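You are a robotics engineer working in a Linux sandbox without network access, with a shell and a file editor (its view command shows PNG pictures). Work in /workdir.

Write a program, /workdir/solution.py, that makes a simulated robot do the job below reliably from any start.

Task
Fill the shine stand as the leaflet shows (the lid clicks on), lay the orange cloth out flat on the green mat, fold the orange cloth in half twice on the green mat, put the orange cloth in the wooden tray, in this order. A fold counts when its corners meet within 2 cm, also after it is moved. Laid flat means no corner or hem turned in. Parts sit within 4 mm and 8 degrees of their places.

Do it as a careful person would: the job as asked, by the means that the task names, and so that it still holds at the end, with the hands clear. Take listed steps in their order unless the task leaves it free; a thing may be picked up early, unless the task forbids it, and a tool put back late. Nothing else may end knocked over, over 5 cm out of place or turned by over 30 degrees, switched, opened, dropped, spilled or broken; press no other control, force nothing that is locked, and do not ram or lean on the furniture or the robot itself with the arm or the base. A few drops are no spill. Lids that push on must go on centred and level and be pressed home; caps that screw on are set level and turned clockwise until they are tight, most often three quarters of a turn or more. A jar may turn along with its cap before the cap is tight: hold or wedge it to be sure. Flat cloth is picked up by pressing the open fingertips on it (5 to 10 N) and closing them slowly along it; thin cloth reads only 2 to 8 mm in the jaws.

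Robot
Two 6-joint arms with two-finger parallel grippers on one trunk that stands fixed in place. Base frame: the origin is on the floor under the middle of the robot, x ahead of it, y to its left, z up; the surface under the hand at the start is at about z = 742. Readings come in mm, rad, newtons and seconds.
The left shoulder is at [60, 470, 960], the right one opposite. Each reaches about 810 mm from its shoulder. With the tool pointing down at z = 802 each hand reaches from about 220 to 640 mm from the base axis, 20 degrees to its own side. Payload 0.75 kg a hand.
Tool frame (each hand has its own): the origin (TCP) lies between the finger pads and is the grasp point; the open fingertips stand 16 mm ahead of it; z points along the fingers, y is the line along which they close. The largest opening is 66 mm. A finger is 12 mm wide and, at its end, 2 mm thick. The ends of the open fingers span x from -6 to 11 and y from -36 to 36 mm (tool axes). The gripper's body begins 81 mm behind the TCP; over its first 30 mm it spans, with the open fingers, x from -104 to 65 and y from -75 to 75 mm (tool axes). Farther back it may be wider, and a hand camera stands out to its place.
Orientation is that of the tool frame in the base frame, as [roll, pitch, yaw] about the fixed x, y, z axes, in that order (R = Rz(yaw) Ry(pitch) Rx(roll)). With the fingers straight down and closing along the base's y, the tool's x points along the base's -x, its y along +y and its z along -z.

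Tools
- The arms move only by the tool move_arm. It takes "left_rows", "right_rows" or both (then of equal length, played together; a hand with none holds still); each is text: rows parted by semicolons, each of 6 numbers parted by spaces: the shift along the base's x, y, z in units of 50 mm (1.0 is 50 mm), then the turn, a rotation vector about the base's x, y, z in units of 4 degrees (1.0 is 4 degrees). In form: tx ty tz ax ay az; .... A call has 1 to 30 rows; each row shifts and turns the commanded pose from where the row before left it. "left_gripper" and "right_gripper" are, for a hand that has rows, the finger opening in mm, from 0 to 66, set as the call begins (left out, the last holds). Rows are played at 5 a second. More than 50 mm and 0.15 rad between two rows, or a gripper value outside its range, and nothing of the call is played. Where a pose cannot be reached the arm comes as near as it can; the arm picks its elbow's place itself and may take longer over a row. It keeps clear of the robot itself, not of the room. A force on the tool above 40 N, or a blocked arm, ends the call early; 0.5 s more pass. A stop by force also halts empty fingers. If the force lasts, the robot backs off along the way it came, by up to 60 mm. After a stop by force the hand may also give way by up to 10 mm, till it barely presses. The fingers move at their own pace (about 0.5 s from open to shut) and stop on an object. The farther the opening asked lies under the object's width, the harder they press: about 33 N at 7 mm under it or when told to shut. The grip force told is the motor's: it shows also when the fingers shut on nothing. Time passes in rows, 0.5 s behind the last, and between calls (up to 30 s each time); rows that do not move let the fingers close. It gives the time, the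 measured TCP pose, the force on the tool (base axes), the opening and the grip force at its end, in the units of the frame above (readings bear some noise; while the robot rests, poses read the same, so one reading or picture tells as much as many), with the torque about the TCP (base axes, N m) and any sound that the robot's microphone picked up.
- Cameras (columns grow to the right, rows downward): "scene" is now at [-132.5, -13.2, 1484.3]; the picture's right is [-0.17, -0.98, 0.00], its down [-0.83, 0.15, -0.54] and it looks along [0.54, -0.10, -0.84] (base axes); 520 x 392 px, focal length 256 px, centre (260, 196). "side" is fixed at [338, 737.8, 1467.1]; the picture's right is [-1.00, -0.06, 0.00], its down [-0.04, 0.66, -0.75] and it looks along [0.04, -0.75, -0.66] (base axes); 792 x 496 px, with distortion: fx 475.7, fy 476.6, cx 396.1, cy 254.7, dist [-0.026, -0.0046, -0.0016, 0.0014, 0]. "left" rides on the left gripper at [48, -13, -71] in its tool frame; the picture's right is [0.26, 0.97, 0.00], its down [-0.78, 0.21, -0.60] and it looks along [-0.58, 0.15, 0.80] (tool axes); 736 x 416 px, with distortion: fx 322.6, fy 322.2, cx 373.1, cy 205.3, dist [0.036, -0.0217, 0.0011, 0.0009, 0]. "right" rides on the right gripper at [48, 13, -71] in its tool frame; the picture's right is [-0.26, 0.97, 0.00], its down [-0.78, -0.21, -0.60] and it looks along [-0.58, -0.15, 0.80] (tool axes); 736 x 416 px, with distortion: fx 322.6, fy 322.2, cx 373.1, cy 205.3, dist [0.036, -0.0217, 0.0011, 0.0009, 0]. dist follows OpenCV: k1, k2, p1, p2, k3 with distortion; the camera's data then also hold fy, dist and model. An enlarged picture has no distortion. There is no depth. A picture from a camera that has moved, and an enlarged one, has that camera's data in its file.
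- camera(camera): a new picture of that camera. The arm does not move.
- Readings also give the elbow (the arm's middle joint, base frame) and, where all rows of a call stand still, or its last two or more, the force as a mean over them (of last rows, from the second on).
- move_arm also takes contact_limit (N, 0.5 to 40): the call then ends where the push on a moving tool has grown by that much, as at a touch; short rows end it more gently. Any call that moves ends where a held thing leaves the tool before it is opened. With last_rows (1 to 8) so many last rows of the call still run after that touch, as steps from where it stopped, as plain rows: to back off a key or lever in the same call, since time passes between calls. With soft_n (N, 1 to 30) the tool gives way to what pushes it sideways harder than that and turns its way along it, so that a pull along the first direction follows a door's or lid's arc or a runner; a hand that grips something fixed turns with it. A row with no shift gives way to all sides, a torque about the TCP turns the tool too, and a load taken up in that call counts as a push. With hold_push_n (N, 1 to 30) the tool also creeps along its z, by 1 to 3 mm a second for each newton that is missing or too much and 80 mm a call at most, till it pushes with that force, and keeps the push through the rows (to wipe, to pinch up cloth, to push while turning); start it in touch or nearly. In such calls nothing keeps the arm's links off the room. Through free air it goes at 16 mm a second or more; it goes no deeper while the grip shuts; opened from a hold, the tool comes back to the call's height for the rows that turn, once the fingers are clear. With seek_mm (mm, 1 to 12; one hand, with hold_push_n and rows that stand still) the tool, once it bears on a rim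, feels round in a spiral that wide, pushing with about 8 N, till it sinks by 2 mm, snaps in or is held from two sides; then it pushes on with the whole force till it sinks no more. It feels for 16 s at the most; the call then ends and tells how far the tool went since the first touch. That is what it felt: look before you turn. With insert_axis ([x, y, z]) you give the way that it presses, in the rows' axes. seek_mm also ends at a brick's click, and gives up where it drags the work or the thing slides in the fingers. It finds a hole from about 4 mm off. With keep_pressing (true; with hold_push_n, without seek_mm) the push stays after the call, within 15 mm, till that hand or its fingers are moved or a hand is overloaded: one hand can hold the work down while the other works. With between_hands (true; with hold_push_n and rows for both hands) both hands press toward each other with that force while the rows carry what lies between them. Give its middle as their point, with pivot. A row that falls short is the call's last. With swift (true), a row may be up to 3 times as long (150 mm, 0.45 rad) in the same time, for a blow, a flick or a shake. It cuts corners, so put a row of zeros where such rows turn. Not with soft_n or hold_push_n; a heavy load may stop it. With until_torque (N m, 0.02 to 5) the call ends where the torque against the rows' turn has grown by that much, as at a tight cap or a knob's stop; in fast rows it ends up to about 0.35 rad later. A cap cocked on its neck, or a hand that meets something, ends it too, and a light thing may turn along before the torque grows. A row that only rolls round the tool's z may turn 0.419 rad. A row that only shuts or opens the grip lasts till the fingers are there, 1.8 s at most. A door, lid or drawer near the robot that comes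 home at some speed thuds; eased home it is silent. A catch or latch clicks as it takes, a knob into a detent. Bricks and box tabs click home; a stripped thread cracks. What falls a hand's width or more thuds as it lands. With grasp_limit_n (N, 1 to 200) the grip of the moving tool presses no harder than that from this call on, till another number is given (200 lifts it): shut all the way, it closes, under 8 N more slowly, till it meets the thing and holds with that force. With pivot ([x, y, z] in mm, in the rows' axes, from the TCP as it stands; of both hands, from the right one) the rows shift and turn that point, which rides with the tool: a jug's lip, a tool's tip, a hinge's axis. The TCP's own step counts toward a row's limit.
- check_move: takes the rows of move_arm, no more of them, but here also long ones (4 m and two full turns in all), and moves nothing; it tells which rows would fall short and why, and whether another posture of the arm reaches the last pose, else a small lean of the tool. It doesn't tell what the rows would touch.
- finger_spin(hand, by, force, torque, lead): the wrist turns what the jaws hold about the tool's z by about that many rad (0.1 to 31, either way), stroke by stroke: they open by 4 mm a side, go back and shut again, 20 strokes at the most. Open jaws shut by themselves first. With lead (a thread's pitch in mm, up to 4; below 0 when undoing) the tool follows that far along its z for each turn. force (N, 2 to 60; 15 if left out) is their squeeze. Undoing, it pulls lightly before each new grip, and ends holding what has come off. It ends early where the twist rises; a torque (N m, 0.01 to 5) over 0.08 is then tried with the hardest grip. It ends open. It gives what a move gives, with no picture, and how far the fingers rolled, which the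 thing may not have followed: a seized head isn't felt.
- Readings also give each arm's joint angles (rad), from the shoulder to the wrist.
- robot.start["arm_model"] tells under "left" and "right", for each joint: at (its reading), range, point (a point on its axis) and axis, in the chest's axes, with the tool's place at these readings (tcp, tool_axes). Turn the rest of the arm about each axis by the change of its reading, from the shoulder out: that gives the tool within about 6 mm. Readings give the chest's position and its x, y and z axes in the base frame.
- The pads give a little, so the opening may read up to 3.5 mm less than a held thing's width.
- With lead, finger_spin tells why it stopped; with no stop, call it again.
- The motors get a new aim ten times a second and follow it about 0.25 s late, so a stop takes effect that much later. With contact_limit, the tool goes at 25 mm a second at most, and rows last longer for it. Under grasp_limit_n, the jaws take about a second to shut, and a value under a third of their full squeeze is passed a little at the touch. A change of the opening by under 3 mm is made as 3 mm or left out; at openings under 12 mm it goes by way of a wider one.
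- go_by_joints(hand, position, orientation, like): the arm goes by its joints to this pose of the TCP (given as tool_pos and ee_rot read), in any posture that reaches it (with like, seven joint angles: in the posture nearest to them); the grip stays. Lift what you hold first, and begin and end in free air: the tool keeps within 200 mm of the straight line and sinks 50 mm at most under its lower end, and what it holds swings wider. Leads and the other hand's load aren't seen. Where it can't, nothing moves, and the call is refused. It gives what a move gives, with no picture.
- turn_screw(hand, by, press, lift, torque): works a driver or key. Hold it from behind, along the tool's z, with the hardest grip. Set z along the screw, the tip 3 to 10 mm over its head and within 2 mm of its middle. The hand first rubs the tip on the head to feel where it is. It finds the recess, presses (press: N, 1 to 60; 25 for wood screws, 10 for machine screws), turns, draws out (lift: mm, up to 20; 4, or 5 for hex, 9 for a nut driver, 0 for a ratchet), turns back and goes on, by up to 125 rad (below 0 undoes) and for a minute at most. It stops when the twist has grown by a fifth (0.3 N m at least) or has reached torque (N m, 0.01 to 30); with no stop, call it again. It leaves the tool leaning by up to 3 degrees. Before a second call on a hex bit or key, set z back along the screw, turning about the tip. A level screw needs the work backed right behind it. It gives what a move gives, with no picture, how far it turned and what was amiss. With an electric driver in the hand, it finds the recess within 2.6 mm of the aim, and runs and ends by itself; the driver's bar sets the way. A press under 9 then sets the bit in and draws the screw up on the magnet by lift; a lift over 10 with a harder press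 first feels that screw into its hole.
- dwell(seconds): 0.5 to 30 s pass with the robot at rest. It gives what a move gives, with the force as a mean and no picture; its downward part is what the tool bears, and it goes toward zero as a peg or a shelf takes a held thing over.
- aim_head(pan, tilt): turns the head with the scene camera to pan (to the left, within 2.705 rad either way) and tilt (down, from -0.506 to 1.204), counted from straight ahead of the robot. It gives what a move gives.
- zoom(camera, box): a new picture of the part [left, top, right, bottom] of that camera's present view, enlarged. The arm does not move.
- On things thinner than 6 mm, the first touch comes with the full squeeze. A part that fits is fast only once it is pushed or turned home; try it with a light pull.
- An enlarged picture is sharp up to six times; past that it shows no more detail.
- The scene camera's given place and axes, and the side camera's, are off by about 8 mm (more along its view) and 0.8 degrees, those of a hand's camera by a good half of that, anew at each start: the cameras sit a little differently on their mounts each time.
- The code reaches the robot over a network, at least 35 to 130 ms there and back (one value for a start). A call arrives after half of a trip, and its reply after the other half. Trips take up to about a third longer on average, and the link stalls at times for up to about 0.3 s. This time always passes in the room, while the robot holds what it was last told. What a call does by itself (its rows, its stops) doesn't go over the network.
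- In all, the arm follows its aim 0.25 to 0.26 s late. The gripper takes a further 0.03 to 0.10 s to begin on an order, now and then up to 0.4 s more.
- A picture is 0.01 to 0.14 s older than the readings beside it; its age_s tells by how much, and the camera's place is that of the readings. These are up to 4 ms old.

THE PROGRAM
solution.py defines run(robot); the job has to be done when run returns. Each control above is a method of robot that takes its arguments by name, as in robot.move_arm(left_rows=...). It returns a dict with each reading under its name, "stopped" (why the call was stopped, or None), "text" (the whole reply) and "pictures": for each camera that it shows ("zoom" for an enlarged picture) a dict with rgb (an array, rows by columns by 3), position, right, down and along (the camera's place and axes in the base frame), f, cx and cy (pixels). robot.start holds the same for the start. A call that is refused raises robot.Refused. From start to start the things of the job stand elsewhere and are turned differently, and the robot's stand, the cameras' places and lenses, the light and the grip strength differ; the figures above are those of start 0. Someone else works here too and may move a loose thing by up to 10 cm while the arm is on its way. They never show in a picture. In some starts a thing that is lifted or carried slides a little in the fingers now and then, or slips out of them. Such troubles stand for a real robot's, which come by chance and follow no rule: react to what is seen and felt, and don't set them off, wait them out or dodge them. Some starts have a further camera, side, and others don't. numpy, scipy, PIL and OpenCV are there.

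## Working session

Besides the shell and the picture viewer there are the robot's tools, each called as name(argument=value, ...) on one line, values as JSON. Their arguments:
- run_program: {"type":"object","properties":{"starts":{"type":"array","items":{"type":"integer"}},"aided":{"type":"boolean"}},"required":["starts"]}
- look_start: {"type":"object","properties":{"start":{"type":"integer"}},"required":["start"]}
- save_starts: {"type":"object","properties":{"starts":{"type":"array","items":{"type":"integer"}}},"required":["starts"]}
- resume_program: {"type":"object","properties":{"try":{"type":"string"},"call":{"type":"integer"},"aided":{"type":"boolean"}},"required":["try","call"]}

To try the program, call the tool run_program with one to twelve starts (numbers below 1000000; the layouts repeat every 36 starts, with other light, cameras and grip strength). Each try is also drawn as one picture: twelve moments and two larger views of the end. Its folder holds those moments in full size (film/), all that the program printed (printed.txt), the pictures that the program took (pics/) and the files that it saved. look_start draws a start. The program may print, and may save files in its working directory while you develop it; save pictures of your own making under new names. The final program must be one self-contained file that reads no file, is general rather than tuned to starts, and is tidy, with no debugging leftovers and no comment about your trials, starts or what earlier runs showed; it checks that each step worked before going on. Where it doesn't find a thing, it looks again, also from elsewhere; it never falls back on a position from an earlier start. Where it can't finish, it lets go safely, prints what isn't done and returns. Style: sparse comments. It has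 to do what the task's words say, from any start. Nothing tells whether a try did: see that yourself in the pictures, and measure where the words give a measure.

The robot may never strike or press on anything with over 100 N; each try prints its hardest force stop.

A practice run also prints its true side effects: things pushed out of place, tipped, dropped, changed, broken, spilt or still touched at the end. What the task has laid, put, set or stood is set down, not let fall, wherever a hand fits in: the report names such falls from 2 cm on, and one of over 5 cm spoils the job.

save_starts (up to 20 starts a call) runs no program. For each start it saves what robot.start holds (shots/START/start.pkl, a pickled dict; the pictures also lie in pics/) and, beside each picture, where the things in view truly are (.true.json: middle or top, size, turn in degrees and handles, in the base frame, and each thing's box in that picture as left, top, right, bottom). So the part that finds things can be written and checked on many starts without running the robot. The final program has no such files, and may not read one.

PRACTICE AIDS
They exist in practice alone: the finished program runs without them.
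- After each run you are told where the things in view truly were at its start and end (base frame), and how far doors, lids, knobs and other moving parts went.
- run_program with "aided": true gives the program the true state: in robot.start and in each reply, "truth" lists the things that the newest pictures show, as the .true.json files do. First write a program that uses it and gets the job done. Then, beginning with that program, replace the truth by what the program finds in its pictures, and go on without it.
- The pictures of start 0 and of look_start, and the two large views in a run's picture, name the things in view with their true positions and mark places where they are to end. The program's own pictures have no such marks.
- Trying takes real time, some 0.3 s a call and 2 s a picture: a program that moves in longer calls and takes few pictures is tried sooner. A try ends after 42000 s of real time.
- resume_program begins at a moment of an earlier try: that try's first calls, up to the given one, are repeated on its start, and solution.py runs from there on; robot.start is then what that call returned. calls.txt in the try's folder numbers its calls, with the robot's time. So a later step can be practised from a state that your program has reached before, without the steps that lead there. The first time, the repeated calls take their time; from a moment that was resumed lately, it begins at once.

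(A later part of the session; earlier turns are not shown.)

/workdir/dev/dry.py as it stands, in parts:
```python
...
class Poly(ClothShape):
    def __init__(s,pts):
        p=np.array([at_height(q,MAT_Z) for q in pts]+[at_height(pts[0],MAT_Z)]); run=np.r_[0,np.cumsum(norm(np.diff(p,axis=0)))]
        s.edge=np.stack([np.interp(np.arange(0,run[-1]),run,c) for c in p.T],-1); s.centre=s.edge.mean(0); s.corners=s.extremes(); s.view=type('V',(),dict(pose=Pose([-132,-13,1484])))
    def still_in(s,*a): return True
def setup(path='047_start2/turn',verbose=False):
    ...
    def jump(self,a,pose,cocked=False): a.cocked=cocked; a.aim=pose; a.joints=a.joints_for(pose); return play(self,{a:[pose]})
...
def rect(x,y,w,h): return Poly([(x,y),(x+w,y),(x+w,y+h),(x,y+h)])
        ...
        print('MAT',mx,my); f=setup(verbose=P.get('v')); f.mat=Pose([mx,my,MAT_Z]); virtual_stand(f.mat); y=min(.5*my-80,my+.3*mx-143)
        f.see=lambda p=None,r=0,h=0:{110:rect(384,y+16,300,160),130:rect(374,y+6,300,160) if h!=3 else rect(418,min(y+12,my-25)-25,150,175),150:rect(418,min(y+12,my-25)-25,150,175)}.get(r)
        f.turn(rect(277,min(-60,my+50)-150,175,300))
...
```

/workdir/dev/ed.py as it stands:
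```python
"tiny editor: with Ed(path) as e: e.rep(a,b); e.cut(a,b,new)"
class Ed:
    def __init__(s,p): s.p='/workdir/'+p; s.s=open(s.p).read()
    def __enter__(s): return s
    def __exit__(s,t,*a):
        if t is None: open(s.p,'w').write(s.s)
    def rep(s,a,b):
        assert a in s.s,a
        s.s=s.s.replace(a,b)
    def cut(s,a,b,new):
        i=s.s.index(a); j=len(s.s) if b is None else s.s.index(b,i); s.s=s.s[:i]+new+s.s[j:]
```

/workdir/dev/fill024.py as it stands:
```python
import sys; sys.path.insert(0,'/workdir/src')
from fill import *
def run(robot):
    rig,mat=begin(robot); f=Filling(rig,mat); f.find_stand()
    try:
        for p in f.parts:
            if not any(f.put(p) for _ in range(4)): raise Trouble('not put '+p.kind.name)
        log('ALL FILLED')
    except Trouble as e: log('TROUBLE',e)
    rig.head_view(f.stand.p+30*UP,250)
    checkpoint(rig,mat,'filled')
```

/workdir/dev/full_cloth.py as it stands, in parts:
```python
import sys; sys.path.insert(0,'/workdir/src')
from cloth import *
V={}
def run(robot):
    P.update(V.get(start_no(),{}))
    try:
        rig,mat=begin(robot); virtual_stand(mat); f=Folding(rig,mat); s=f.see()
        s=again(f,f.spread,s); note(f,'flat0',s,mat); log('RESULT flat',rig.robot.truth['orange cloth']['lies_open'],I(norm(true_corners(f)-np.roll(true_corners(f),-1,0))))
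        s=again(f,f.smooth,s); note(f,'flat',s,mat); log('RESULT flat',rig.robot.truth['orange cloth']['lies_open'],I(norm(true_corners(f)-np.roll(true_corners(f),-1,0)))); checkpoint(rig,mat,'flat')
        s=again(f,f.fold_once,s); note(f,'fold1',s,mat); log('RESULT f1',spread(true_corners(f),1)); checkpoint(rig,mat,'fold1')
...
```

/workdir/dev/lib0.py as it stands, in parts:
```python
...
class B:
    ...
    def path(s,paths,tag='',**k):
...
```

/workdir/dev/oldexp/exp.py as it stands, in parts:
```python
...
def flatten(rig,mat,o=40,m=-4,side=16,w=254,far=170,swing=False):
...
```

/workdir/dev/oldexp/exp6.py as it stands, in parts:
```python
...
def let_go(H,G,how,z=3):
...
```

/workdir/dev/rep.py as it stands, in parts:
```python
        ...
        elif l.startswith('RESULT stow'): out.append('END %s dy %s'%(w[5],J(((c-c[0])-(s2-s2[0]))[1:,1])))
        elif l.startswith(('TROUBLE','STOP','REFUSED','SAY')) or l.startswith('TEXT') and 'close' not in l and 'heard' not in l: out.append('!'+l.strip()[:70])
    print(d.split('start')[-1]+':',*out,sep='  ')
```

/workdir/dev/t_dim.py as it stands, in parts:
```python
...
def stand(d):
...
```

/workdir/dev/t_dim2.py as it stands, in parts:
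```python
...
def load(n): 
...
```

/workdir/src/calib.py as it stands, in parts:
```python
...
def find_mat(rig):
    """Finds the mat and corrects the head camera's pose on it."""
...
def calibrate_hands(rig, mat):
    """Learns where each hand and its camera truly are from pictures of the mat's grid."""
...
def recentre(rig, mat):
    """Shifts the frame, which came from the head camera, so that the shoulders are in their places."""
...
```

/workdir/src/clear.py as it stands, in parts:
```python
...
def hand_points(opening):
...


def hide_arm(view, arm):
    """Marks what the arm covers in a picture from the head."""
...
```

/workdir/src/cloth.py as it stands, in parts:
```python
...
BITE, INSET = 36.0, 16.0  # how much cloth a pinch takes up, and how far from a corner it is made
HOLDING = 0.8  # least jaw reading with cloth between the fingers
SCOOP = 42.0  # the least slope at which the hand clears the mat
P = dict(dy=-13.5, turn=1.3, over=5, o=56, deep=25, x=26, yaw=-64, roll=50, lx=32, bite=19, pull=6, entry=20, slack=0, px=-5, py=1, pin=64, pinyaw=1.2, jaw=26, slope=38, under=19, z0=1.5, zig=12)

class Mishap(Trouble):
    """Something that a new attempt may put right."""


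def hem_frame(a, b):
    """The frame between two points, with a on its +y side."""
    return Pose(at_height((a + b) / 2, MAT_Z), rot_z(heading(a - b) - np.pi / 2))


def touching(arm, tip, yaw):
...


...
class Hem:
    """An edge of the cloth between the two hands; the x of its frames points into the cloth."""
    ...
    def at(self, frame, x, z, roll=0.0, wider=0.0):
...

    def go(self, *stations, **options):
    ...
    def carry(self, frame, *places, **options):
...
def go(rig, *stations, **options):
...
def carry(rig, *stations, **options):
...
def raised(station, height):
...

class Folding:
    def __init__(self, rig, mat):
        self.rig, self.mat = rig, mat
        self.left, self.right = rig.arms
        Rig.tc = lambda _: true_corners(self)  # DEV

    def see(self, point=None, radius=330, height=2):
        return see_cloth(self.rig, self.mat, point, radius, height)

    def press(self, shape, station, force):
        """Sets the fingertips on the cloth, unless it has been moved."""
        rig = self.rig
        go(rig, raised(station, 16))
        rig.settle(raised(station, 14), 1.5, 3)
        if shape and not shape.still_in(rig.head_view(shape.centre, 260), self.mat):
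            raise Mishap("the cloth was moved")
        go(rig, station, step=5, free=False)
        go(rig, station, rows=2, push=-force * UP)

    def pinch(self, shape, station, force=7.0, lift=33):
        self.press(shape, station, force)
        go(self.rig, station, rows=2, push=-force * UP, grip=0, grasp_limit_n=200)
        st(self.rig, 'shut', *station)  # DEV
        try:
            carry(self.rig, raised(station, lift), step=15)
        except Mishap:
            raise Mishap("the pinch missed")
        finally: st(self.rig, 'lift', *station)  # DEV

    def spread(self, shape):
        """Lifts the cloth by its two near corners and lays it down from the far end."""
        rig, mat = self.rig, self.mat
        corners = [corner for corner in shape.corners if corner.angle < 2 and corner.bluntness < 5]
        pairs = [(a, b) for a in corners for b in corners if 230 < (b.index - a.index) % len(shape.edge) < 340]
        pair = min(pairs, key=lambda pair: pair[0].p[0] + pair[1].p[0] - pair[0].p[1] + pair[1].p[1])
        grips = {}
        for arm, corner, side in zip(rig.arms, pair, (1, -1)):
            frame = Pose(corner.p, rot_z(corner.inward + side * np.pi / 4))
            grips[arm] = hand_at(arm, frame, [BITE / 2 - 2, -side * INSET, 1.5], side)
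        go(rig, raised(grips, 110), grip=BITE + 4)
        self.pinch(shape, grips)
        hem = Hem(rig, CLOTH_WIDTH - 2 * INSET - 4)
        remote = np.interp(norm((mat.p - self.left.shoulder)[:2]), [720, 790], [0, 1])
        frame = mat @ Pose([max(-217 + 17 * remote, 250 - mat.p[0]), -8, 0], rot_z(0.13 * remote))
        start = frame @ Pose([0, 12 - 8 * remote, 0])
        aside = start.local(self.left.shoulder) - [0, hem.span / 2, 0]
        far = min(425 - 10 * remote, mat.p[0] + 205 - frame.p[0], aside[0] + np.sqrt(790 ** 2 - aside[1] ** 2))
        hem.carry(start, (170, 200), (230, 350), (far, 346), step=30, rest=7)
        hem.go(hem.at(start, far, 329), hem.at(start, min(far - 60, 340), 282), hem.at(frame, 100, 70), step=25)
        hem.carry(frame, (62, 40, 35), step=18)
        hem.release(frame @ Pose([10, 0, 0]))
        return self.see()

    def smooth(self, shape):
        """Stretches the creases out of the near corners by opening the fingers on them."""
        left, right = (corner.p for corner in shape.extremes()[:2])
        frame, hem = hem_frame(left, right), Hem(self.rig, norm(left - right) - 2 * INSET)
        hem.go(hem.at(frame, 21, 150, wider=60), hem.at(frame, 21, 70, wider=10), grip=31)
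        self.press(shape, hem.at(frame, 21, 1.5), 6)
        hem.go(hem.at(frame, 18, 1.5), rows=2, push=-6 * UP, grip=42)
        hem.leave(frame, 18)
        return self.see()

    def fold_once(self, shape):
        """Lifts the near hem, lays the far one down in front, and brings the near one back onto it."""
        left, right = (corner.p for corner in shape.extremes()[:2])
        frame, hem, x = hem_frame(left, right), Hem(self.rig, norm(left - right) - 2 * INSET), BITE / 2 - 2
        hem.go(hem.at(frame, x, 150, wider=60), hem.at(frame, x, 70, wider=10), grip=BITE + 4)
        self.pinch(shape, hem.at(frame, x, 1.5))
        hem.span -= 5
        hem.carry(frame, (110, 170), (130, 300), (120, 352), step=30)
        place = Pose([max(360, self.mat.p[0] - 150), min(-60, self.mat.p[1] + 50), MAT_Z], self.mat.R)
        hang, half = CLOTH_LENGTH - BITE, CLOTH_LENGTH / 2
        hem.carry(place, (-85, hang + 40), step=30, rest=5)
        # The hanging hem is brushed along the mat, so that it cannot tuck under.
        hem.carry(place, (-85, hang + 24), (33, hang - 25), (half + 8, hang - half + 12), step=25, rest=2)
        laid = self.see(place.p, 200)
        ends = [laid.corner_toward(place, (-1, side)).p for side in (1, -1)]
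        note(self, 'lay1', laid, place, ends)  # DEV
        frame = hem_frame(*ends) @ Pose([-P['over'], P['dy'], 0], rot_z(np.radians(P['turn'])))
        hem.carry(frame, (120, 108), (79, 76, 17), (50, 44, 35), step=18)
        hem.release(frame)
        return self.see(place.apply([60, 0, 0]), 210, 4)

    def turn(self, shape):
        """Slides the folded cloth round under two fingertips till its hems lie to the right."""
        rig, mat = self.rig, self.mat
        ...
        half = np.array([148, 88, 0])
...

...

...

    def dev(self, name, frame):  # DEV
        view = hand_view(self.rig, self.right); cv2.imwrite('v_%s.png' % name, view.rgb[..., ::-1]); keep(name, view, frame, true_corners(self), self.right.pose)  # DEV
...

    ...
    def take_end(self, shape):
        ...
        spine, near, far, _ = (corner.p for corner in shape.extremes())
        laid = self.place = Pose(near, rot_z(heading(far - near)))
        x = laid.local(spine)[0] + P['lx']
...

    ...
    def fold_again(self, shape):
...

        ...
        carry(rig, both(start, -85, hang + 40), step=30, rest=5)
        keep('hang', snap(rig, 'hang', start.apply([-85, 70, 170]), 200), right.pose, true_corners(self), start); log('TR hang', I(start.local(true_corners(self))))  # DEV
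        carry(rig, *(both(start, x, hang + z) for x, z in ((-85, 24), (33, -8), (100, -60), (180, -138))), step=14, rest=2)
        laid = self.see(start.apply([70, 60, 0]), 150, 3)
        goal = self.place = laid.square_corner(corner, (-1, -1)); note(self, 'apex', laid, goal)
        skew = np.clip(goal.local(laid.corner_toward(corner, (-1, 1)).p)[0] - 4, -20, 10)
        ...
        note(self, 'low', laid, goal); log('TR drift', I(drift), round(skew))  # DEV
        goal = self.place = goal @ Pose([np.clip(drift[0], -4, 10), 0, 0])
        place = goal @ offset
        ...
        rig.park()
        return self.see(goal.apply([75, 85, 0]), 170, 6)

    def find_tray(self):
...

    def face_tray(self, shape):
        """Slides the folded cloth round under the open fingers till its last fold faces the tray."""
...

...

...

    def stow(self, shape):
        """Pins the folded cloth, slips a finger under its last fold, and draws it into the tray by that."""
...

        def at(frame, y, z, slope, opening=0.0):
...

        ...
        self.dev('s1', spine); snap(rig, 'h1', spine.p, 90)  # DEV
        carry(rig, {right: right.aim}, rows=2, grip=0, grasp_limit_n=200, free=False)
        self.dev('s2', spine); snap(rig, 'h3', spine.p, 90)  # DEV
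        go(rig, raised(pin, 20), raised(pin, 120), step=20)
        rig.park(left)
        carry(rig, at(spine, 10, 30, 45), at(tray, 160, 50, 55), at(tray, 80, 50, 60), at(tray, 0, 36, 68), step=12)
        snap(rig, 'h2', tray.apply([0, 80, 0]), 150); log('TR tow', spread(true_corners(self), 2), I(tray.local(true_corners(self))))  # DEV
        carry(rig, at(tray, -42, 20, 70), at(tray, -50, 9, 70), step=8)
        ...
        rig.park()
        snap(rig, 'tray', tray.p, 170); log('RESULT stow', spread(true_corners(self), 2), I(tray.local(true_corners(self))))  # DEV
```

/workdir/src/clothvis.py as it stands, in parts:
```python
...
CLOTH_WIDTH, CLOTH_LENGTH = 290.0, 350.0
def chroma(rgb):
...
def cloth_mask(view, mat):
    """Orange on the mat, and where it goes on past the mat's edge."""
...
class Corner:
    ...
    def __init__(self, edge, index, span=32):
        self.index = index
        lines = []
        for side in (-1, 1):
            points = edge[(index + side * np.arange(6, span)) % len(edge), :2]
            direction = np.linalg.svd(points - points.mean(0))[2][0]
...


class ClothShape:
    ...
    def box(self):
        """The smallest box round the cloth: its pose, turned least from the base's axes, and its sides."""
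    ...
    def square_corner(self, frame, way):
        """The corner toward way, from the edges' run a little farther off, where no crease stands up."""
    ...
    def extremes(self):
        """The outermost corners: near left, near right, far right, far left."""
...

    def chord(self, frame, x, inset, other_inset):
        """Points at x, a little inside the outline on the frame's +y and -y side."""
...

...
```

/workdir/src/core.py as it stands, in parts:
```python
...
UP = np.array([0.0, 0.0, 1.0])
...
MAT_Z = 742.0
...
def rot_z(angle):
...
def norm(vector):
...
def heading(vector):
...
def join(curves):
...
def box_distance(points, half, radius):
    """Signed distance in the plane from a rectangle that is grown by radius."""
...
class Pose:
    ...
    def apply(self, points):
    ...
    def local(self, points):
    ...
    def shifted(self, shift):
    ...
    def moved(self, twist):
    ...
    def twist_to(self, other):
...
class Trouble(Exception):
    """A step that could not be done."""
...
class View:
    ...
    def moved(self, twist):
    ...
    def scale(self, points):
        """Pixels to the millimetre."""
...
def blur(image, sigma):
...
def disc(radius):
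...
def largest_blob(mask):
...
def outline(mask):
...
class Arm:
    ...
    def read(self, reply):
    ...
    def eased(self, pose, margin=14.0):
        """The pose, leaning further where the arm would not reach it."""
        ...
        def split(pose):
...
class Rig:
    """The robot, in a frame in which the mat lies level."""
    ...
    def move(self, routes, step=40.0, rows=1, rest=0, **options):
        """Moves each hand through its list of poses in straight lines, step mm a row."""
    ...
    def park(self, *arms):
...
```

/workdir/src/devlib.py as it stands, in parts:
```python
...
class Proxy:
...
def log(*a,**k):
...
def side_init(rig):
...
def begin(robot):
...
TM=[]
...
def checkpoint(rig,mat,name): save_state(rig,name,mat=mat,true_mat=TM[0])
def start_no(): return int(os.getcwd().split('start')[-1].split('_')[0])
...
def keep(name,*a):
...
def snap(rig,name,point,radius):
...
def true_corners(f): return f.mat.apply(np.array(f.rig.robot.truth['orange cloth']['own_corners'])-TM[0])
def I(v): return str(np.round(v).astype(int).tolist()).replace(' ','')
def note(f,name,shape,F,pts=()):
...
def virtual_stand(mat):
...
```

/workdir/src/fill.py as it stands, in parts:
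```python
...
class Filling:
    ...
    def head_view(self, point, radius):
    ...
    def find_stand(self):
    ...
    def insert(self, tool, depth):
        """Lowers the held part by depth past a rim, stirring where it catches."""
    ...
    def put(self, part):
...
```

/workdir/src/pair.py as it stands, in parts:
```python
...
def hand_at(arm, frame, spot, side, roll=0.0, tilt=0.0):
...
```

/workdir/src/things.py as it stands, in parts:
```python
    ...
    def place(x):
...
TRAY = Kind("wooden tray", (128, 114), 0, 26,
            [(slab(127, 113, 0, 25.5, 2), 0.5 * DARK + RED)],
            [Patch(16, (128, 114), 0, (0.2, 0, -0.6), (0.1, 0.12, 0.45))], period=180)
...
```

```bash
cd /workdir && sed -n 58,141p src/things.py && sed -n 172,176p src/things.py && sed -n 59,86p src/calib.py && sed -n 184,216p src/calib.py
```

```text
def fit_pose(views, pieces, pose, spread, reaches=(6, 3, 1.5, 0.8), pivot=(0, 0, 0)):
    """The pose that fits the pictures best, and the share of the outline that is seen there.

    spread tells how far the pose may shift along, and turn about, its own axes at pivot."""
    colours = [log_colours(view.rgb) for view in views]
    free = np.diag(np.array(spread, float))[np.flatnonzero(spread)]
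    x, support = np.zeros(len(free)), 0.0

    def place(x):
        return pose @ Pose(pivot).moved(x @ free) @ Pose(pivot).inverse()

    def errors(x):
        moved = place(x)
        return np.concatenate([misfit(view, moved.apply(points), pixels, normals)
                               for view, (points, pixels, normals) in zip(views, matches)])

    for reach in reaches:
        matches, sought = zip(*[match_edges(*pair, place(x), pieces, reach) for pair in zip(views, colours)])
        if len(errors(x)) < 14:
            return pose, 0.0
        slack = max(0.5, reach * views[0].scale(pose.apply(pivot)) / 4)
        x = solve(lambda x: np.r_[errors(x), x * 0.5], x, np.full(len(x), 0.1), loss="cauchy", f_scale=slack).x
        support = (np.abs(errors(x)) < 2 * slack).sum() / max(sum(sought), 30)
    return place(x), support


def level_grid(centre, half, z):
    return np.stack(np.mgrid[-half[0]:half[0]:2.0, -half[1]:half[1]:2.0, 0:1], -1)[:, :, 0] + at_height(centre, z)


def shades(view):
    """Red over green, green over blue and brightness, each against the table's wood."""
    logs = log_colours(view.rgb)
    image = np.dstack([logs[..., :2] - logs[..., 1:], logs[..., 1]])
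    wood = (np.abs(image[..., :2] - [0.16, 0.4]) < [0.14, 0.2]).all(2) & (view.hidden == 0)
    return image - np.float32(np.median(image[wood], 0) if wood.mean() > 0.05 else [0.15, 0.35, 4.9])


class Patch:
    """A level cut through a thing, and its shade with the leeway of that."""

    def __init__(self, z, half, radius, shade, leeway):
        self.z, self.half, self.radius, self.shade, self.leeway = z, half, radius, shade, leeway

    def scores(self, view, image, grid, yaws):
        pixels = view.project(grid + self.z * UP)
        like = np.exp(-0.5 * norm((image - self.shade) / self.leeway) ** 2) * (view.hidden == 0)
        plan = sample(like, pixels) * view.inside(pixels)
        size = int(norm(self.half) + self.radius + 10) // 2
        window = 2.0 * np.stack(np.mgrid[-size:size + 1, -size:size + 1], -1)
        scores = []
        for yaw in yaws:
            distance = box_distance(window @ rot_z(yaw)[:2, :2], self.half, self.radius)
            inside, border = distance < 0, (distance > 3) & (distance < 10)
            scores.append(cv2.filter2D(plan, -1, inside / inside.sum() - 0.7 * border / border.sum()))
        return np.maximum(scores, 0)


class Kind:
    """What a thing looks like; its own frame lies in the middle of its foot."""

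    def __init__(self, name, half, radius, height, pieces, patches, period=0, enough=0.55):
        self.name, self.half, self.radius, self.height = name, np.array(half, float), radius, height
        self.pieces, self.patches, self.period, self.enough = pieces, patches, np.radians(period), enough

    def refine(self, views, pose):
        reaches = (24, 12, 6, 3, 1.5, 0.8)[0 if self.half.min() > 100 else 2:]
        return fit_pose(views, self.pieces, pose, [6, 6, 0, 0, 0, 0.08 if self.period else 0], reaches)

    def search(self, view, centre, half, foot=TABLE_Z):
        """The likeliest pose of the thing, standing within half of centre, and its support."""
        grid = level_grid(centre, half, foot)
        yaws = np.radians(np.arange(0, 180, 6)) if self.period else [0.0]
        image = shades(view)
        scores = np.prod([patch.scores(view, image, grid, yaws) for patch in self.patches], 0) ** (1 / len(self.patches))
        top = scores.max(0)
        cells = np.argwhere((top == ndimage.maximum_filter(top, 11)) & (top > max(0.15, 0.5 * top.max())))
        fits = [self.refine([view], Pose(grid[i, j], rot_z(yaws[scores[:, i, j].argmax()] + turn)))
                for i, j in sorted(cells, key=lambda cell: -top[tuple(cell)])[:4]
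                for turn in np.arange(0, max(self.period - 0.1, 0.1), np.pi / 2)]
        return max(fits, key=lambda fit: fit[1], default=(None, 0.0))

TRAY = Kind("wooden tray", (128, 114), 0, 26,
            [(slab(127, 113, 0, 25.5, 2), 0.5 * DARK + RED)],
            [Patch(16, (128, 114), 0, (0.2, 0, -0.6), (0.1, 0.12, 0.45))], period=180)


def find_mat(rig):
    """Finds the mat and corrects the head camera's pose on it."""
    for pan, tilt in ((-0.06, 0.88), (-0.15, 0.8), (0.1, 0.95), (-0.4, 0.88), (0.4, 0.88)):
        rig.take(rig.robot.aim_head(pan=pan, tilt=tilt))
        rig.take(rig.robot.dwell(seconds=0.5))
        rig.head = View(rig.robot.camera(camera="scene")["pictures"]["scene"])
        rough = green_square(rig.head)
        if rough is None:
            continue
        view = rig.head_view(rough.p - [25, 0, 0], 310)
        mat = green_square(view) or rough
        points, tangents = rectangle(np.zeros(3), MAT_HALF - 0.5, MAT_HALF - 0.5, 40)
        points, tangents = mat.apply(points), tangents @ mat.R.T
        for reach in (20, 5):
            pixels, normals = view.across(points, tangents)
            offsets = np.arange(-reach, reach + 0.1, 0.5)
            slopes = -np.gradient(profiles(greenness(view.rgb), pixels, normals, offsets), axis=1)
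            shift, height = peaks(slopes, offsets)
            keep = (height > 0.015) & view.inside(pixels, 3)
            found = points[keep], (pixels + shift[:, None] * normals)[keep], normals[keep]
            view = view.moved(solve(lambda x: np.r_[misfit(view.moved(x), *found), 0.02 * x / POSE_SCALE],
                                    np.zeros(6), POSE_SCALE, loss="cauchy").x)
        fit = fit_grid(view, mat, (5, 2))
        if fit:
            rig.head = rig.head.placed(fit[0].pose)
            return mat
    raise Trouble("the green mat was not found")

def calibrate_hands(rig, mat):
    """Learns where each hand and its camera truly are from pictures of the mat's grid."""
    # Place from the mat's middle, turn and lean in degrees.
    stations = {rig.left: [(-150, 240, 170, -50, 0), (-60, 230, 150, -95, 10), (50, 260, 160, -140, 10),
                           (20, 330, 190, -90, 0), (-190, 330, 180, -70, 15), (-200, 170, 150, 0, -5),
                           (-170, 150, 150, -50, 25), (-100, 200, 190, -70, 5), (-20, 240, 170, -110, 15),
                           (-180, 220, 170, -30, 10), (-40, 200, 140, -150, 10), (-120, 260, 150, -80, -10)],
                rig.right: [(-150, -160, 170, 30, 0), (-20, -190, 130, 90, 0), (100, -160, 140, 130, 20),
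                            (-110, -60, 150, 70, 25), (-200, -20, 150, -20, 0), (-200, -170, 130, -10, 15),
                            (-170, -220, 110, 50, -5), (-100, -220, 190, 60, 5), (20, -210, 170, 100, 15),
                            (-180, -140, 170, 20, 10), (-40, -200, 140, 150, 10), (-120, -260, 150, 80, -10)]}
    shots = {arm: [] for arm in rig.arms}
    pending = list(rig.arms)
    for index in range(len(stations[rig.left])):
        rig.move({arm: [arm.easy_tool(mat.p + stations[arm][index][:3], *np.radians(stations[arm][index][3:]))]
                  for arm in pending}, grip=66, rest=3)
        for arm in pending:
            shots[arm].append((arm.joints, hand_view(rig, arm)))
        if index in (6, 9, 11):
            pending = [arm for arm in pending if not fit_arm(arm, shots[arm], rig.head, mat)]
        if not pending:
            return
    raise Trouble("the %s hand could not be calibrated" % pending[0].side)


def recentre(rig, mat):
    """Shifts the frame, which came from the head camera, so that the shoulders are in their places."""
    shift = -at_height(np.mean([arm.calibration[12:] for arm in rig.arms], 0), 0)
    rig.head = rig.head.placed(rig.head.pose.shifted(shift))
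    for arm in rig.arms:
        arm.calibration[12:] += shift
        arm.aim = arm.aim.shifted(shift)
    return mat.shifted(shift)
```

```bash
cd /workdir && cat > /tmp/c.py <<'E'
import sys,pickle,glob; sys.path.insert(0,'/workdir/src')
from cloth import *
def creases(s,margin,th):
    k=s.view.scale(s.centre); light=blur(s.view.rgb[...,0],.7)
    inner=cv2.erode(s.mask.astype(np.uint8),disc(margin*k))>0
    return (inner&(light<th*cv2.morphologyEx(light,cv2.MORPH_CLOSE,disc(4*k)))).sum()/k**2
for name in ('flat','fold1'):
  for r in '066,069,070,071'.split(','):
    o=[]
    for d in sorted(glob.glob('/workdir/runs/%s_start*'%r),key=lambda d:int(d.split('start')[-1])):
      for f in sorted(glob.glob(d+'/k* %s.pkl'%name)):
        v,mat,F,c=pickle.load(open(f,'rb')); s=ClothShape(v,cloth_mask(v,mat)); p=np.array([k.p for k in s.extremes()])
        o.append('%s:%d,%d'%(d.split('start')[-1],creases(s,4,.7),creases(s,4,.82))+('' if name=='flat' else ' z%d %s'%(c[2:,2].max()-742,I(norm(p-np.roll(p,-1,0))[[3,1]]))))
    print(name,r,*o,sep='  ')
E
cd tmp && python3 /tmp/c.py
```

```text
flat  066  1:0,0  2:0,0  3:0,0  4:0,0  5:0,0  8:0,0  12:0,0  15:0,0
flat  069  1:0,0  2:0,0  3:0,0  4:0,0  8:0,0  12:0,0  15:0,0  16:0,0
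flat  070  2:0,0  3:0,0  4:0,0  5:0,0  6:0,0  8:0,6  9:0,0  12:0,0  15:0,0  16:0,0
flat  071  1:0,0  3:0,0  4:0,0  5:0,0  6:0,0  8:0,0  9:0,0  12:0,0  15:0,0  16:0,0
fold1  066  1:0,0 z3 [177,177]  2:0,41 z4 [181,176]  3:0,4 z3 [179,180]  4:0,0 z2 [177,177]  5:36,83 z2 [176,178]  8:20,81 z9 [177,154]  12:0,1 z1 [182,179]  15:3,24 z3 [178,173]
fold1  069  1:0,4 z3 [178,177]  2:0,4 z3 [179,168]  3:0,0 z3 [179,179]  4:0,4 z3 [179,169]  8:0,24 z3 [180,183]  12:0,8 z3 [181,182]  15:0,8 z1 [179,177]  16:23,56 z7 [173,187]
fold1  070  2:0,5 z2 [182,182]  3:0,0 z3 [178,172]  4:0,6 z3 [181,170]  5:0,12 z3 [179,180]  6:0,0 z2 [179,172]  8:0,0 z5 [180,183]  9:0,0 z2 [179,180]  12:9,32 z2 [180,179]  15:0,5 z2 [177,178]  16:211,409 z12 [176,176]
fold1  071  1:0,0 z3 [177,180]  3:0,0 z3 [177,168]  4:0,0 z2 [179,176]  5:46,119 z12 [164,185]  6:0,3 z2 [181,174]  8:0,16 z2 [179,178]  9:0,0 z3 [177,179]  12:0,5 z3 [180,182]  15:0,14 z2 [179,175]  16:0,0 z3 [182,182]
```

```bash
cd /workdir && cat > /tmp/c.py <<'E'
import sys,pickle,glob; sys.path.insert(0,'/workdir/src')
from cloth import *
out=[]
for d in sorted(glob.glob('/workdir/runs/070_start*'))+sorted(glob.glob('/workdir/runs/069_start1'))+sorted(glob.glob('/workdir/runs/069_start2')):
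    v,mat,F,c=pickle.load(open(glob.glob(d+'/k* face.pkl')[0],'rb')); m=cloth_mask(v,mat); t=np.median(chroma(v.rgb)[m],0)
    a=cv2.imread(d+'/v_tray.png'); k=chroma(a[...,::-1])/t
    mask=largest_blob(cv2.morphologyEx((k>[.7,.75]).all(2).astype(np.uint8),cv2.MORPH_OPEN,disc(4)))
    print(np.round(t,2).tolist(),end=' ')
    cv2.drawContours(a,cv2.findContours(mask,0,1)[0],-1,(255,0,0),2); out.append(cv2.resize(a,(260,196),interpolation=cv2.INTER_AREA))
cv2.imwrite('/workdir/tmp/v.png',np.vstack([np.hstack(out[:6]),np.hstack(out[6:12])]))
E
cd tmp && python3 /tmp/c.py | sed 's/\(\.[0-9][0-9]\)[0-9]*/\1/g'
```

```text
[0.37, 0.69] [0.37, 0.64] [0.40, 0.75] [0.46, 0.73] [0.43, 0.66] [0.44, 0.70] [0.41, 0.69] [0.43, 0.68] [0.43, 0.75] [0.41, 0.67] [0.40, 0.77] [0.46, 0.75] 
```

View /workdir/tmp/v.png

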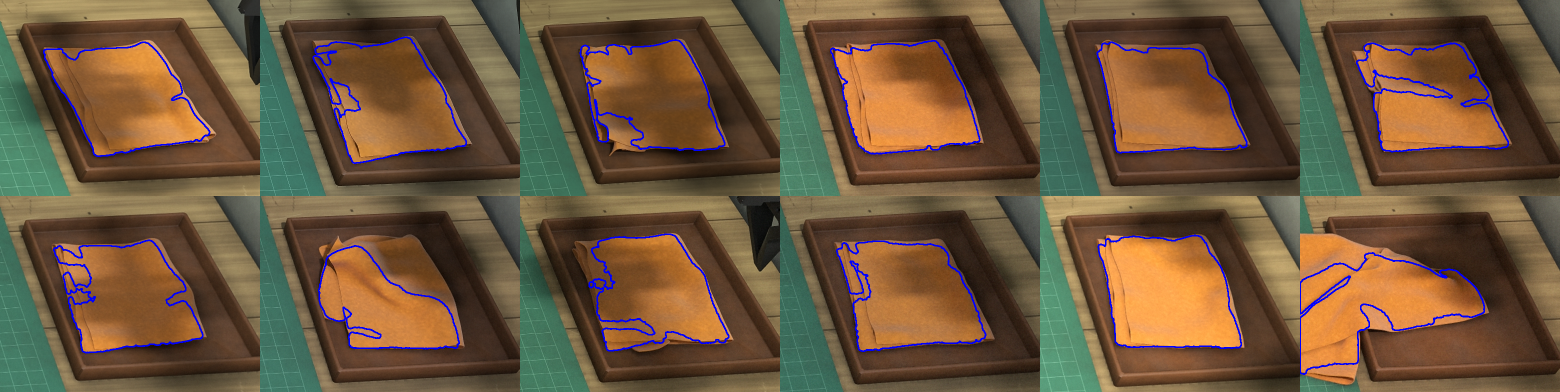

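```bash
cd /workdir && PYTHONPATH=dev python3 - <<'E'
from ed import Ed
with Ed('src/clothvis.py') as e:
    e.rep('''        lines = []
        for side in (-1, 1):
''','''        lines, self.kink = [], 0.0
        for side in (-1, 1):
            points = edge[(index + side * np.arange(5, 55)) % len(edge), :2]
            self.kink = max(self.kink, np.ptp(points @ np.linalg.svd(points - points.mean(0))[2][1]))
''')
    e.cut("    def chord(","    def still_in",'''    def sides(self):
        """The lengths of the near, right, far and left side."""
        points = np.array([corner.p for corner in self.extremes()])
        return norm(points - np.roll(points, -1, 0))

    def creases(self, margin):
        """The area of the dark lines that tucks and edges make more than margin inside the outline."""
        scale, light = self.view.scale(self.centre), blur(self.view.rgb[..., 0], 0.7)
        dark = light < 0.7 * cv2.morphologyEx(light, cv2.MORPH_CLOSE, disc(4 * scale))
        return cv2.erode(self.mask.astype(np.uint8), disc(margin * scale))[dark].sum() / scale ** 2

    def measures(self, long, short, leeway):
        """Whether it is about a rectangle of that size."""
        size = np.sort(self.box()[1])
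        return np.abs(size - [short, long]).max() < leeway and self.area > 0.8 * size.prod()

    def is_flat(self):
        log('is_flat', I(self.sides()), I([c.kink for c in self.extremes()]), I([c.angle * 57.3 for c in self.extremes()]), int(self.creases(4)), round(self.area / 290 / 350, 3))  # DEV
        return (self.area > 0.97 * CLOTH_WIDTH * CLOTH_LENGTH and self.creases(4) < 15
                and (self.sides() > [CLOTH_WIDTH - 10, CLOTH_LENGTH - 11] * 2).all()
                and all(corner.kink < 6.5 and 1.2 < corner.angle < 1.85 for corner in self.extremes()))

    def is_folded_once(self):
        log('is_folded', I(self.sides()), int(self.creases(4)))  # DEV
        return self.creases(4) < 17 and np.abs(self.sides() - [CLOTH_WIDTH + 6, CLOTH_LENGTH / 2 + 3] * 2).max() < 19

''')
    e.s+='''

def see_cloth_in_tray(rig, tray, earlier):
    """Finds the cloth against the wood by the tint that it had in an earlier picture."""
    view = rig.head_view(tray.p, 260)
    like = (chroma(view.rgb) > 0.72 * np.median(chroma(earlier.view.rgb)[earlier.mask], 0)).all(2)
    mask = largest_blob(cv2.morphologyEx(like.astype(np.uint8), cv2.MORPH_OPEN, disc(3)))
    if mask.sum() < 500:
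        return None
    return ClothShape(view, cv2.fillConvexPoly(mask, cv2.convexHull(np.int32(outline(mask))), 1) > 0, MAT_Z + 8)
'''
with Ed('src/cloth.py') as e:
    e.rep("yaw=-64, roll=50","yaw=-66, roll=50")
    e.rep('''put right."""
''','''put right."""


class Miss(Mishap):
    """A mishap that leaves the cloth's folds as they were."""
''')
    e.rep('Mishap("the cloth was moved")','Miss("the cloth was moved")'); e.rep('Mishap("the pinch missed")','Miss("the pinch missed")')
    e.rep('''class Folding:''','''def let_go(rig):
    """Lowers any cloth that is held, opens the hands and takes them clear."""
    holding = [arm for arm in rig.arms if HOLDING < arm.opening < 13]
    if holding:
        room = min(arm.aim.apply(hand_points(40))[:, 2].min() for arm in holding) - MAT_Z
        rig.move({arm: [arm.eased(arm.aim.shifted(min(26 - room, 0) * UP))] for arm in holding}, step=15)
        rig.move({arm: [arm.aim] for arm in holding}, grip=40)
    for arm in rig.arms:
        if arm.aim.p[2] < MAT_Z + 160:
            back = arm.aim.shifted(-40 * arm.aim.R[:, 2])
            rig.move({arm: [arm.eased(back), arm.eased(back.shifted(100 * UP))]}, step=15)
    rig.park()


class Folding:''')
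    e.cut("    def spread(","        hem = Hem(rig, CLOTH_WIDTH",'''    def attempt(self, step, shape):
        for _ in range(3):
            try:
                return step(shape)
            except Miss as miss:
                print("Trying again:", miss)
                log('SAY', step.__name__, miss)  # DEV
                let_go(self.rig)
                shape = self.see()
        return step(shape)

    def take_corners(self, shape):
        """Pinches the two corners of the nearest short hem."""
        corners = [corner for corner in shape.corners if corner.angle < 2.2 and corner.bluntness < 8]
        pairs = [(a, b) for a in corners for b in corners if 230 < (b.index - a.index) % len(shape.edge) < 335]
        if not pairs:
            raise Miss("no two corners of the cloth are in sight")
        pair = min(pairs, key=lambda pair: pair[0].p[0] + pair[1].p[0] - pair[0].p[1] + pair[1].p[1])
        grips = {}
        for arm, corner, side in zip(self.rig.arms, pair, (1, -1)):
            frame = Pose(corner.p, rot_z(corner.inward + side * np.pi / 4))
            grips[arm] = hand_at(arm, frame, [BITE / 2 - 2, -side * INSET, 1.5], side)
        go(self.rig, raised(grips, 110), grip=BITE + 4)
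        self.pinch(shape, grips)

    def over_hem(self, shape, x, opening):
        """Brings the hands over the near corners, x from the hem; returns the hem's frame and the hem."""
        left, right = (corner.p for corner in shape.extremes()[:2])
        frame, hem = hem_frame(left, right), Hem(self.rig, norm(left - right) - 2 * INSET)
        hem.go(hem.at(frame, x, 150, wider=60), hem.at(frame, x, 70, wider=10), grip=opening)
        return frame, hem

    def take_top_layer(self, shape):
        """Pinches the upper corners of the folded cloth, with all four fingers on that layer."""
        frame, hem = self.over_hem(shape, 29, BITE + 4)
        self.pinch(shape, hem.at(frame @ Pose([0, -4, 0]), 29, 3, wider=-8))

    def spread(self, shape):
        """Lifts the cloth by two corners and lays it down from the far end."""
        rig, mat = self.rig, self.mat
        if shape.measures(CLOTH_WIDTH + 12, CLOTH_LENGTH / 2 + 8, 25):
            if np.diff(shape.box()[1]) < 0:
                shape = self.turn_back(shape)
            self.take_top_layer(shape)
        else:
            self.take_corners(shape)
''')
    e.cut("        left, right = (corner.p for corner in shape.extremes()[:2])\n        frame, hem = hem_frame(left, right), Hem(self.rig, norm(left - right) - 2 * INSET)\n        hem.go(hem.at(frame, 21","        self.press(shape, hem.at(frame, 21","        frame, hem = self.over_hem(shape, 21, 31)\n")
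    e.rep('''    def fold_once(''','''    def flatten(self, shape):
        for _ in range(2):
            if shape.area > 0.92 * CLOTH_WIDTH * CLOTH_LENGTH:
                shape = self.smooth(shape)
                if shape.is_flat():
                    return shape
        raise Mishap("the cloth does not lie flat")

    def fold_once(''')
    e.cut("        left, right = (corner.p for corner in shape.extremes()[:2])\n        frame, hem, x =","        hem.span -= 5",'''        if not shape.is_flat():
            shape = self.flatten(shape)
        frame, hem = self.over_hem(shape, BITE / 2 - 2, BITE + 4)
        self.pinch(shape, hem.at(frame, BITE / 2 - 2, 1.5))
''')
    e.rep('''        return self.see(place.apply([60, 0, 0]), 210, 4)
''','''        shape = self.see(place.apply([60, 0, 0]), 210, 4)
        if not shape.is_folded_once() or max(norm(corner.p - end) for corner, end in zip(shape.extremes(), ends)) > 20:
            note(self, 'bad1', shape, self.mat)  # DEV
            raise Mishap("the corners of the first fold do not meet")
        return shape
''')
    e.cut("    def turn(","    def dev(",'''    def swing(self, shape, start, goal):
        """Slides the folded cloth from pose to pose under two fingertips; its hems are on their -y side."""
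        rig = self.rig

        def on(part):
            frame = start.moved(part * start.twist_to(goal))
            reach, (x, y, _) = np.abs(frame.R) @ HALF_FOLDED, frame.p
            if part:
                frame = Pose([max(x, 295 + reach[0]), min(y, self.mat.p[1] + 222 - reach[1]), MAT_Z], frame.R)
            return {arm: touching(arm, frame.apply(spot), frame.yaw + np.pi / 4)
                    for arm, spot in zip(rig.arms, ((-122, 7, 3), (97, 2, 3)))}

        go(rig, raised(on(0), 120), grip=0)
        self.press(shape, on(0), 6)
        go(rig, *map(on, np.linspace(0, 1, 25)[1:]), push=-6 * UP, rest=1)
        go(rig, raised(on(1), 20), raised(on(1), 120), step=20)
        rig.park()
        turned = self.see(goal.p, 230, 3)
        if np.diff(turned.box()[1]) * np.diff(shape.box()[1]) > 0 or abs(turned.box()[0].yaw) > 0.25:
            raise Mishap("the cloth did not turn")
        return turned

    def turn(self, shape):
        """Turns the folded cloth till its hems lie to the right."""
        left, right = (corner.p for corner in shape.extremes()[:2])
        x, y, _ = self.mat.p
        goal = Pose([376, min(0.5 * y - 80, y + 0.3 * x - 143), MAT_Z] + HALF_FOLDED)
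        return self.swing(shape, Pose(left, rot_z(heading(right - left))) @ Pose(HALF_FOLDED), goal)

    def turn_back(self, shape):
        goal = Pose([self.mat.p[0] - 70, min(-60, self.mat.p[1] + 50), MAT_Z], rot_z(-np.pi / 2))
        return self.swing(shape, shape.box()[0], goal)

''')
    e.rep("HOLDING = 0.8","HALF_FOLDED = np.array([148, 88, 0])  # half the sides of the cloth when it is folded once\nHOLDING = 0.8")
    e.rep('''        return self.see(goal.apply([75, 85, 0]), 170, 6)
''','''        shape = self.see(goal.apply([75, 85, 0]), 170, 6)
        log('is_folded2', I(shape.box()[1]), round(shape.area / shape.box()[1].prod(), 2), int(shape.creases(25)), int(shape.creases(35)), I(goal.local(shape.extremes()[1].p)))  # DEV
        if not shape.measures(CLOTH_LENGTH / 2 + 10, CLOTH_WIDTH / 2 + 14, 30):
            note(self, 'bad2', shape, self.mat)  # DEV
            raise Trouble("the corners of the second fold do not meet")
        return shape

    def fold(self):
        """Lays the cloth flat and folds it twice, starting afresh where a step goes wrong."""
        for _ in range(4):
            try:
                shape = self.see()
                for step in (self.spread, self.flatten, self.fold_once, self.turn, self.fold_again):
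                    shape = self.attempt(step, shape)
                    report(self, step.__name__, shape)  # DEV
                return
            except Mishap as mishap:
                print("Laying the cloth out again:", mishap)
                log('SAY', step.__name__, mishap)  # DEV
                let_go(self.rig)
        raise Trouble("the cloth could not be folded neatly")
''')
    e.rep('''        carry(rig, {right: right.aim}, rows=2, grip=0, grasp_limit_n=200, free=False)
''','''        go(rig, {right: right.aim}, rows=2, grip=0, grasp_limit_n=200, free=False)
        if right.opening < HOLDING:
            raise Miss("the fold was not caught")
''')
    e.rep('''        carry(rig, at(spine, 10, 30, 45), at(tray, 160, 50, 55), at(tray, 80, 50, 60), at(tray, 0, 36, 68), step=12)
''','''        carry(rig, at(spine, 10, 30, 45), at(tray, 160, 50, 55), step=12)
        view = rig.head_view(tray.p, 260); hide_arm(view, right); keep('hover', view, tray)  # DEV
        carry(rig, at(tray, 80, 50, 60), at(tray, 0, 36, 68), step=12)
''')
    e.cut("        snap(rig, 'tray', tray.p, 170)",None,'''        return tray

    def put_away(self):
        for _ in range(3):
            try:
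                shape = self.attempt(self.face_tray, self.see(None, 280, 6))
                report(self, 'face', shape)  # DEV
                tray = self.attempt(self.stow, shape)
            except Mishap as mishap:
                print("Trying again:", mishap)
                log('SAY stow', mishap)  # DEV
                let_go(self.rig)
                continue
            for _ in range(3):
                stowed = see_cloth_in_tray(self.rig, tray, shape)
                if stowed is None or box_distance(tray.local(stowed.centre), TRAY.half, 0) > -45:
                    break
                report(self, 'stow', stowed); log('in tray', round(box_distance(tray.local(stowed.edge), TRAY.half, 0).max()), I(stowed.box()[1]))  # DEV
                if box_distance(tray.local(stowed.edge), TRAY.half, 0).max() < -2:
                    return
                self.slide(None, *(Pose(p + 6 * UP, tray.R @ rot_z(-np.pi / 2)) for p in (stowed.centre, tray.p)))
        raise Trouble("the cloth does not lie in the tray")
''')
    e.cut("    def face_tray(","    def stow(",'''    def slide(self, shape, start, goal):
        """Slides the folded cloth from pose to pose under the open fingers."""
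        rig, right = self.rig, self.right

        def on(part):
            return {right: hand_at(right, start.moved(part * start.twist_to(goal)), [10, 0, 5], 1)}

        go(rig, raised(on(0), 120), grip=60)
        self.press(shape, on(0), 7)
        go(rig, *map(on, np.linspace(0, 1, 21)[1:]), push=-7 * UP, rest=1)
        go(rig, raised(on(1), 20), raised(on(1), 120), step=20)
        rig.park()

    def face_tray(self, shape):
        """Turns the folded cloth till its last fold faces the tray."""
        tray = self.find_tray()
        goal = Pose([np.clip(tray.p[0], 410, 460), min(-45, self.mat.p[1] + 120), MAT_Z], self.mat.R @ rot_z(-np.pi / 2))
        self.slide(shape, shape.box()[0] @ Pose(np.zeros(3), rot_z(-np.pi / 2 * self.faces_tray)), goal)
        self.faces_tray = True
        return self.see(goal.p, 170, 6)

''')
    e.rep("        self.left, self.right = rig.arms\n        Rig.tc = lambda _: true_corners(self)  # DEV\n","        self.left, self.right = rig.arms\n        self.faces_tray = False\n")
    e.rep("laid = self.place = Pose(near","laid = Pose(near")
    e.rep("goal = self.place = laid.square_corner(corner, (-1, -1)); note(self, 'apex', laid, goal)","goal = laid.square_corner(corner, (-1, -1))\n        note(self, 'apex', laid, goal)  # DEV")
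    e.rep("goal = self.place = goal @ Pose([np.clip(drift[0], -4, 10), 0, 0])","goal = goal @ Pose([np.clip(drift[0], -4, 10), 0, 0])\n        self.place = goal  # DEV")
    e.rep("log('TR hang', I(start.local(true_corners(self))))  # DEV","log('TR hang', I(start.local(true_corners(self))))  # DEV")
with Ed('src/fill.py') as e:
    e.s+='''
    def fill(self):
        self.find_stand()
        for part in self.parts:
            if not any(self.put(part) for _ in range(5)):
                raise Trouble("the %s could not be set in its place" % part.kind.name)
        log('ALL FILLED'); snap(self.rig, 'stand', self.stand.p + 30 * UP, 200); checkpoint(self.rig, self.mat, 'filled')  # DEV
'''
open('src/main.py','w').write('''from fill import *
from cloth import *

# ---------------------------------------------------------------- the job

def get_ready(rig):
    """Finds the mat and calibrates the cameras and the hands on it."""
    for arm in rig.arms:
        rig.jump(arm, arm.home)
    mat = find_mat(rig)
    calibrate_hands(rig, mat)
    rig.park()
    return recentre(rig, mat)


def run(robot):
    robot = Proxy(robot)  # DEV
    rig = Rig(robot)
    to_do = ["fill the shine stand", "lay the cloth flat and fold it twice", "put the cloth in the tray"]
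    try:
        mat = get_ready(rig)
        TM.append(np.array(robot.truth['green mat']['top'])); side_init(rig)  # DEV
        folding = Folding(rig, mat)
        for step in (Filling(rig, mat).fill, folding.fold, folding.put_away):
            step()
            to_do.pop(0)
        print("The job is done.")
        log('DONE')  # DEV
    except (Trouble, robot.Refused) as trouble:
        print("Stopped: %s. Not done: %s." % (trouble, "; ".join(to_do)))
        log('TROUBLE', trouble)  # DEV
        let_go(rig)
''')
with Ed('src/devlib.py') as e:
    e.s+='''
def report(f,step,s):
    name=dict(spread='flat0',flatten='flat',fold_once='fold1',fold_again='fold2',stow='tray').get(step,step); c=true_corners(f)
    note(f,name,s,f.place if name=='fold2' else f.mat)
    if 'flat' in name: log('RESULT flat',f.rig.robot.truth['orange cloth']['lies_open'],I(norm(c-np.roll(c,-1,0))))
    if name=='fold1': log('RESULT f1',spread(c,1))
    if name=='fold2': log('RESULT f2',spread(c,2),I(f.place.local(c)))
    if name=='face': log('RESULT face',spread(c,2))
    if name=='tray': log('RESULT stow',spread(c,2),I(f.mat.local(c)))
    else: checkpoint(f.rig,f.mat,name)
'''
with Ed('dev/rep.py') as e: e.rep("'REFUSED','SAY'","'REFUSED','SAY','DONE'")
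open('dev/build.py','w').write('''"build.py [out]: the single-file program"
import re,sys
out=[]
for m in 'core calib clear things fill pair clothvis cloth main'.split():
    t=''.join(l for l in open('/workdir/src/%s.py'%m) if not re.match(r'from \\w+ import \\*',l) and not l.rstrip().endswith('# DEV'))
    out.append(t.strip('\\n')+'\\n')
s='"""Fills the shine stand, lays the cloth flat, folds it twice and puts it in the tray."""\\n'+'\\n\\n'.join(out)
open((sys.argv[1:] or ['/workdir/solution.py'])[0],'w').write(s)
''')
open('dev/full.py','w').write("import sys; sys.path.insert(0,'/workdir/src')\nfrom main import run\n")
open('dev/full_cloth.py','w').write("""import sys; sys.path.insert(0,'/workdir/src')
from cloth import *
V={}
def run(robot):
    P.update(V.get(start_no(),{}))
    try:
        rig,mat=begin(robot); virtual_stand(mat); f=Folding(rig,mat); f.fold(); f.put_away(); log('DONE')
    except Trouble as e: log('TROUBLE',e); let_go(rig)
""")
with Ed('dev/dry.py') as e:
    e.rep("150:rect(418","230:rect(376,y,305,175),170:rect(418,y,155,178),150:rect(418"); e.rep("s.centre=s.edge.mean(0);","s.centre=s.edge.mean(0); s.area=1e9;")
E
python3 dev/build.py /tmp/sol.py; python3 -m pyflakes /tmp/sol.py 2>&1 | head; python3 - <<'E'
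import ast,builtins
t=ast.parse(open('/tmp/sol.py').read()); d=set(dir(builtins))
for n in ast.walk(t):
    if isinstance(n,(ast.FunctionDef,ast.ClassDef)): d.add(n.name)
    elif isinstance(n,ast.Name) and not isinstance(n.ctx,ast.Load): d.add(n.id)
    elif isinstance(n,ast.arg): d.add(n.arg)
    elif isinstance(n,ast.alias): d.add(n.asname or n.name)
    elif isinstance(n,ast.ExceptHandler): d.add(n.name)
print({n.id for n in ast.walk(t) if isinstance(n,ast.Name)}-d)
E
cd tmp; python3 ../dev/dry.py "mx=[495],my=[-100]"; cp ../dev/full.py ../solution.py
```

```text
python3.13: No module named pyflakes
set()
MAT 495 -100
Traceback (most recent call last):
  File "/workdir/tmp/../dev/dry.py", line 48, in <module>
    f.fold_again(rect(376,y,305,175))
    ~~~~~~~~~~~~^^^^^^^^^^^^^^^^^^^^^
  File "/workdir/src/cloth.py", line 362, in fold_again
    log('is_folded2', I(shape.box()[1]), round(shape.area / shape.box()[1].prod(), 2), int(shape.creases(25)), int(shape.creases(35)), I(goal.local(shape.extremes()[1].p)))  # DEV
                                                                                           ~~~~~~~~~~~~~^^^^
  File "/workdir/src/clothvis.py", line 113, in creases
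    scale, light = self.view.scale(self.centre), blur(self.view.rgb[..., 0], 0.7)
                   ^^^^^^^^^^^^^^^
AttributeError: type object 'V' has no attribute 'scale'
```

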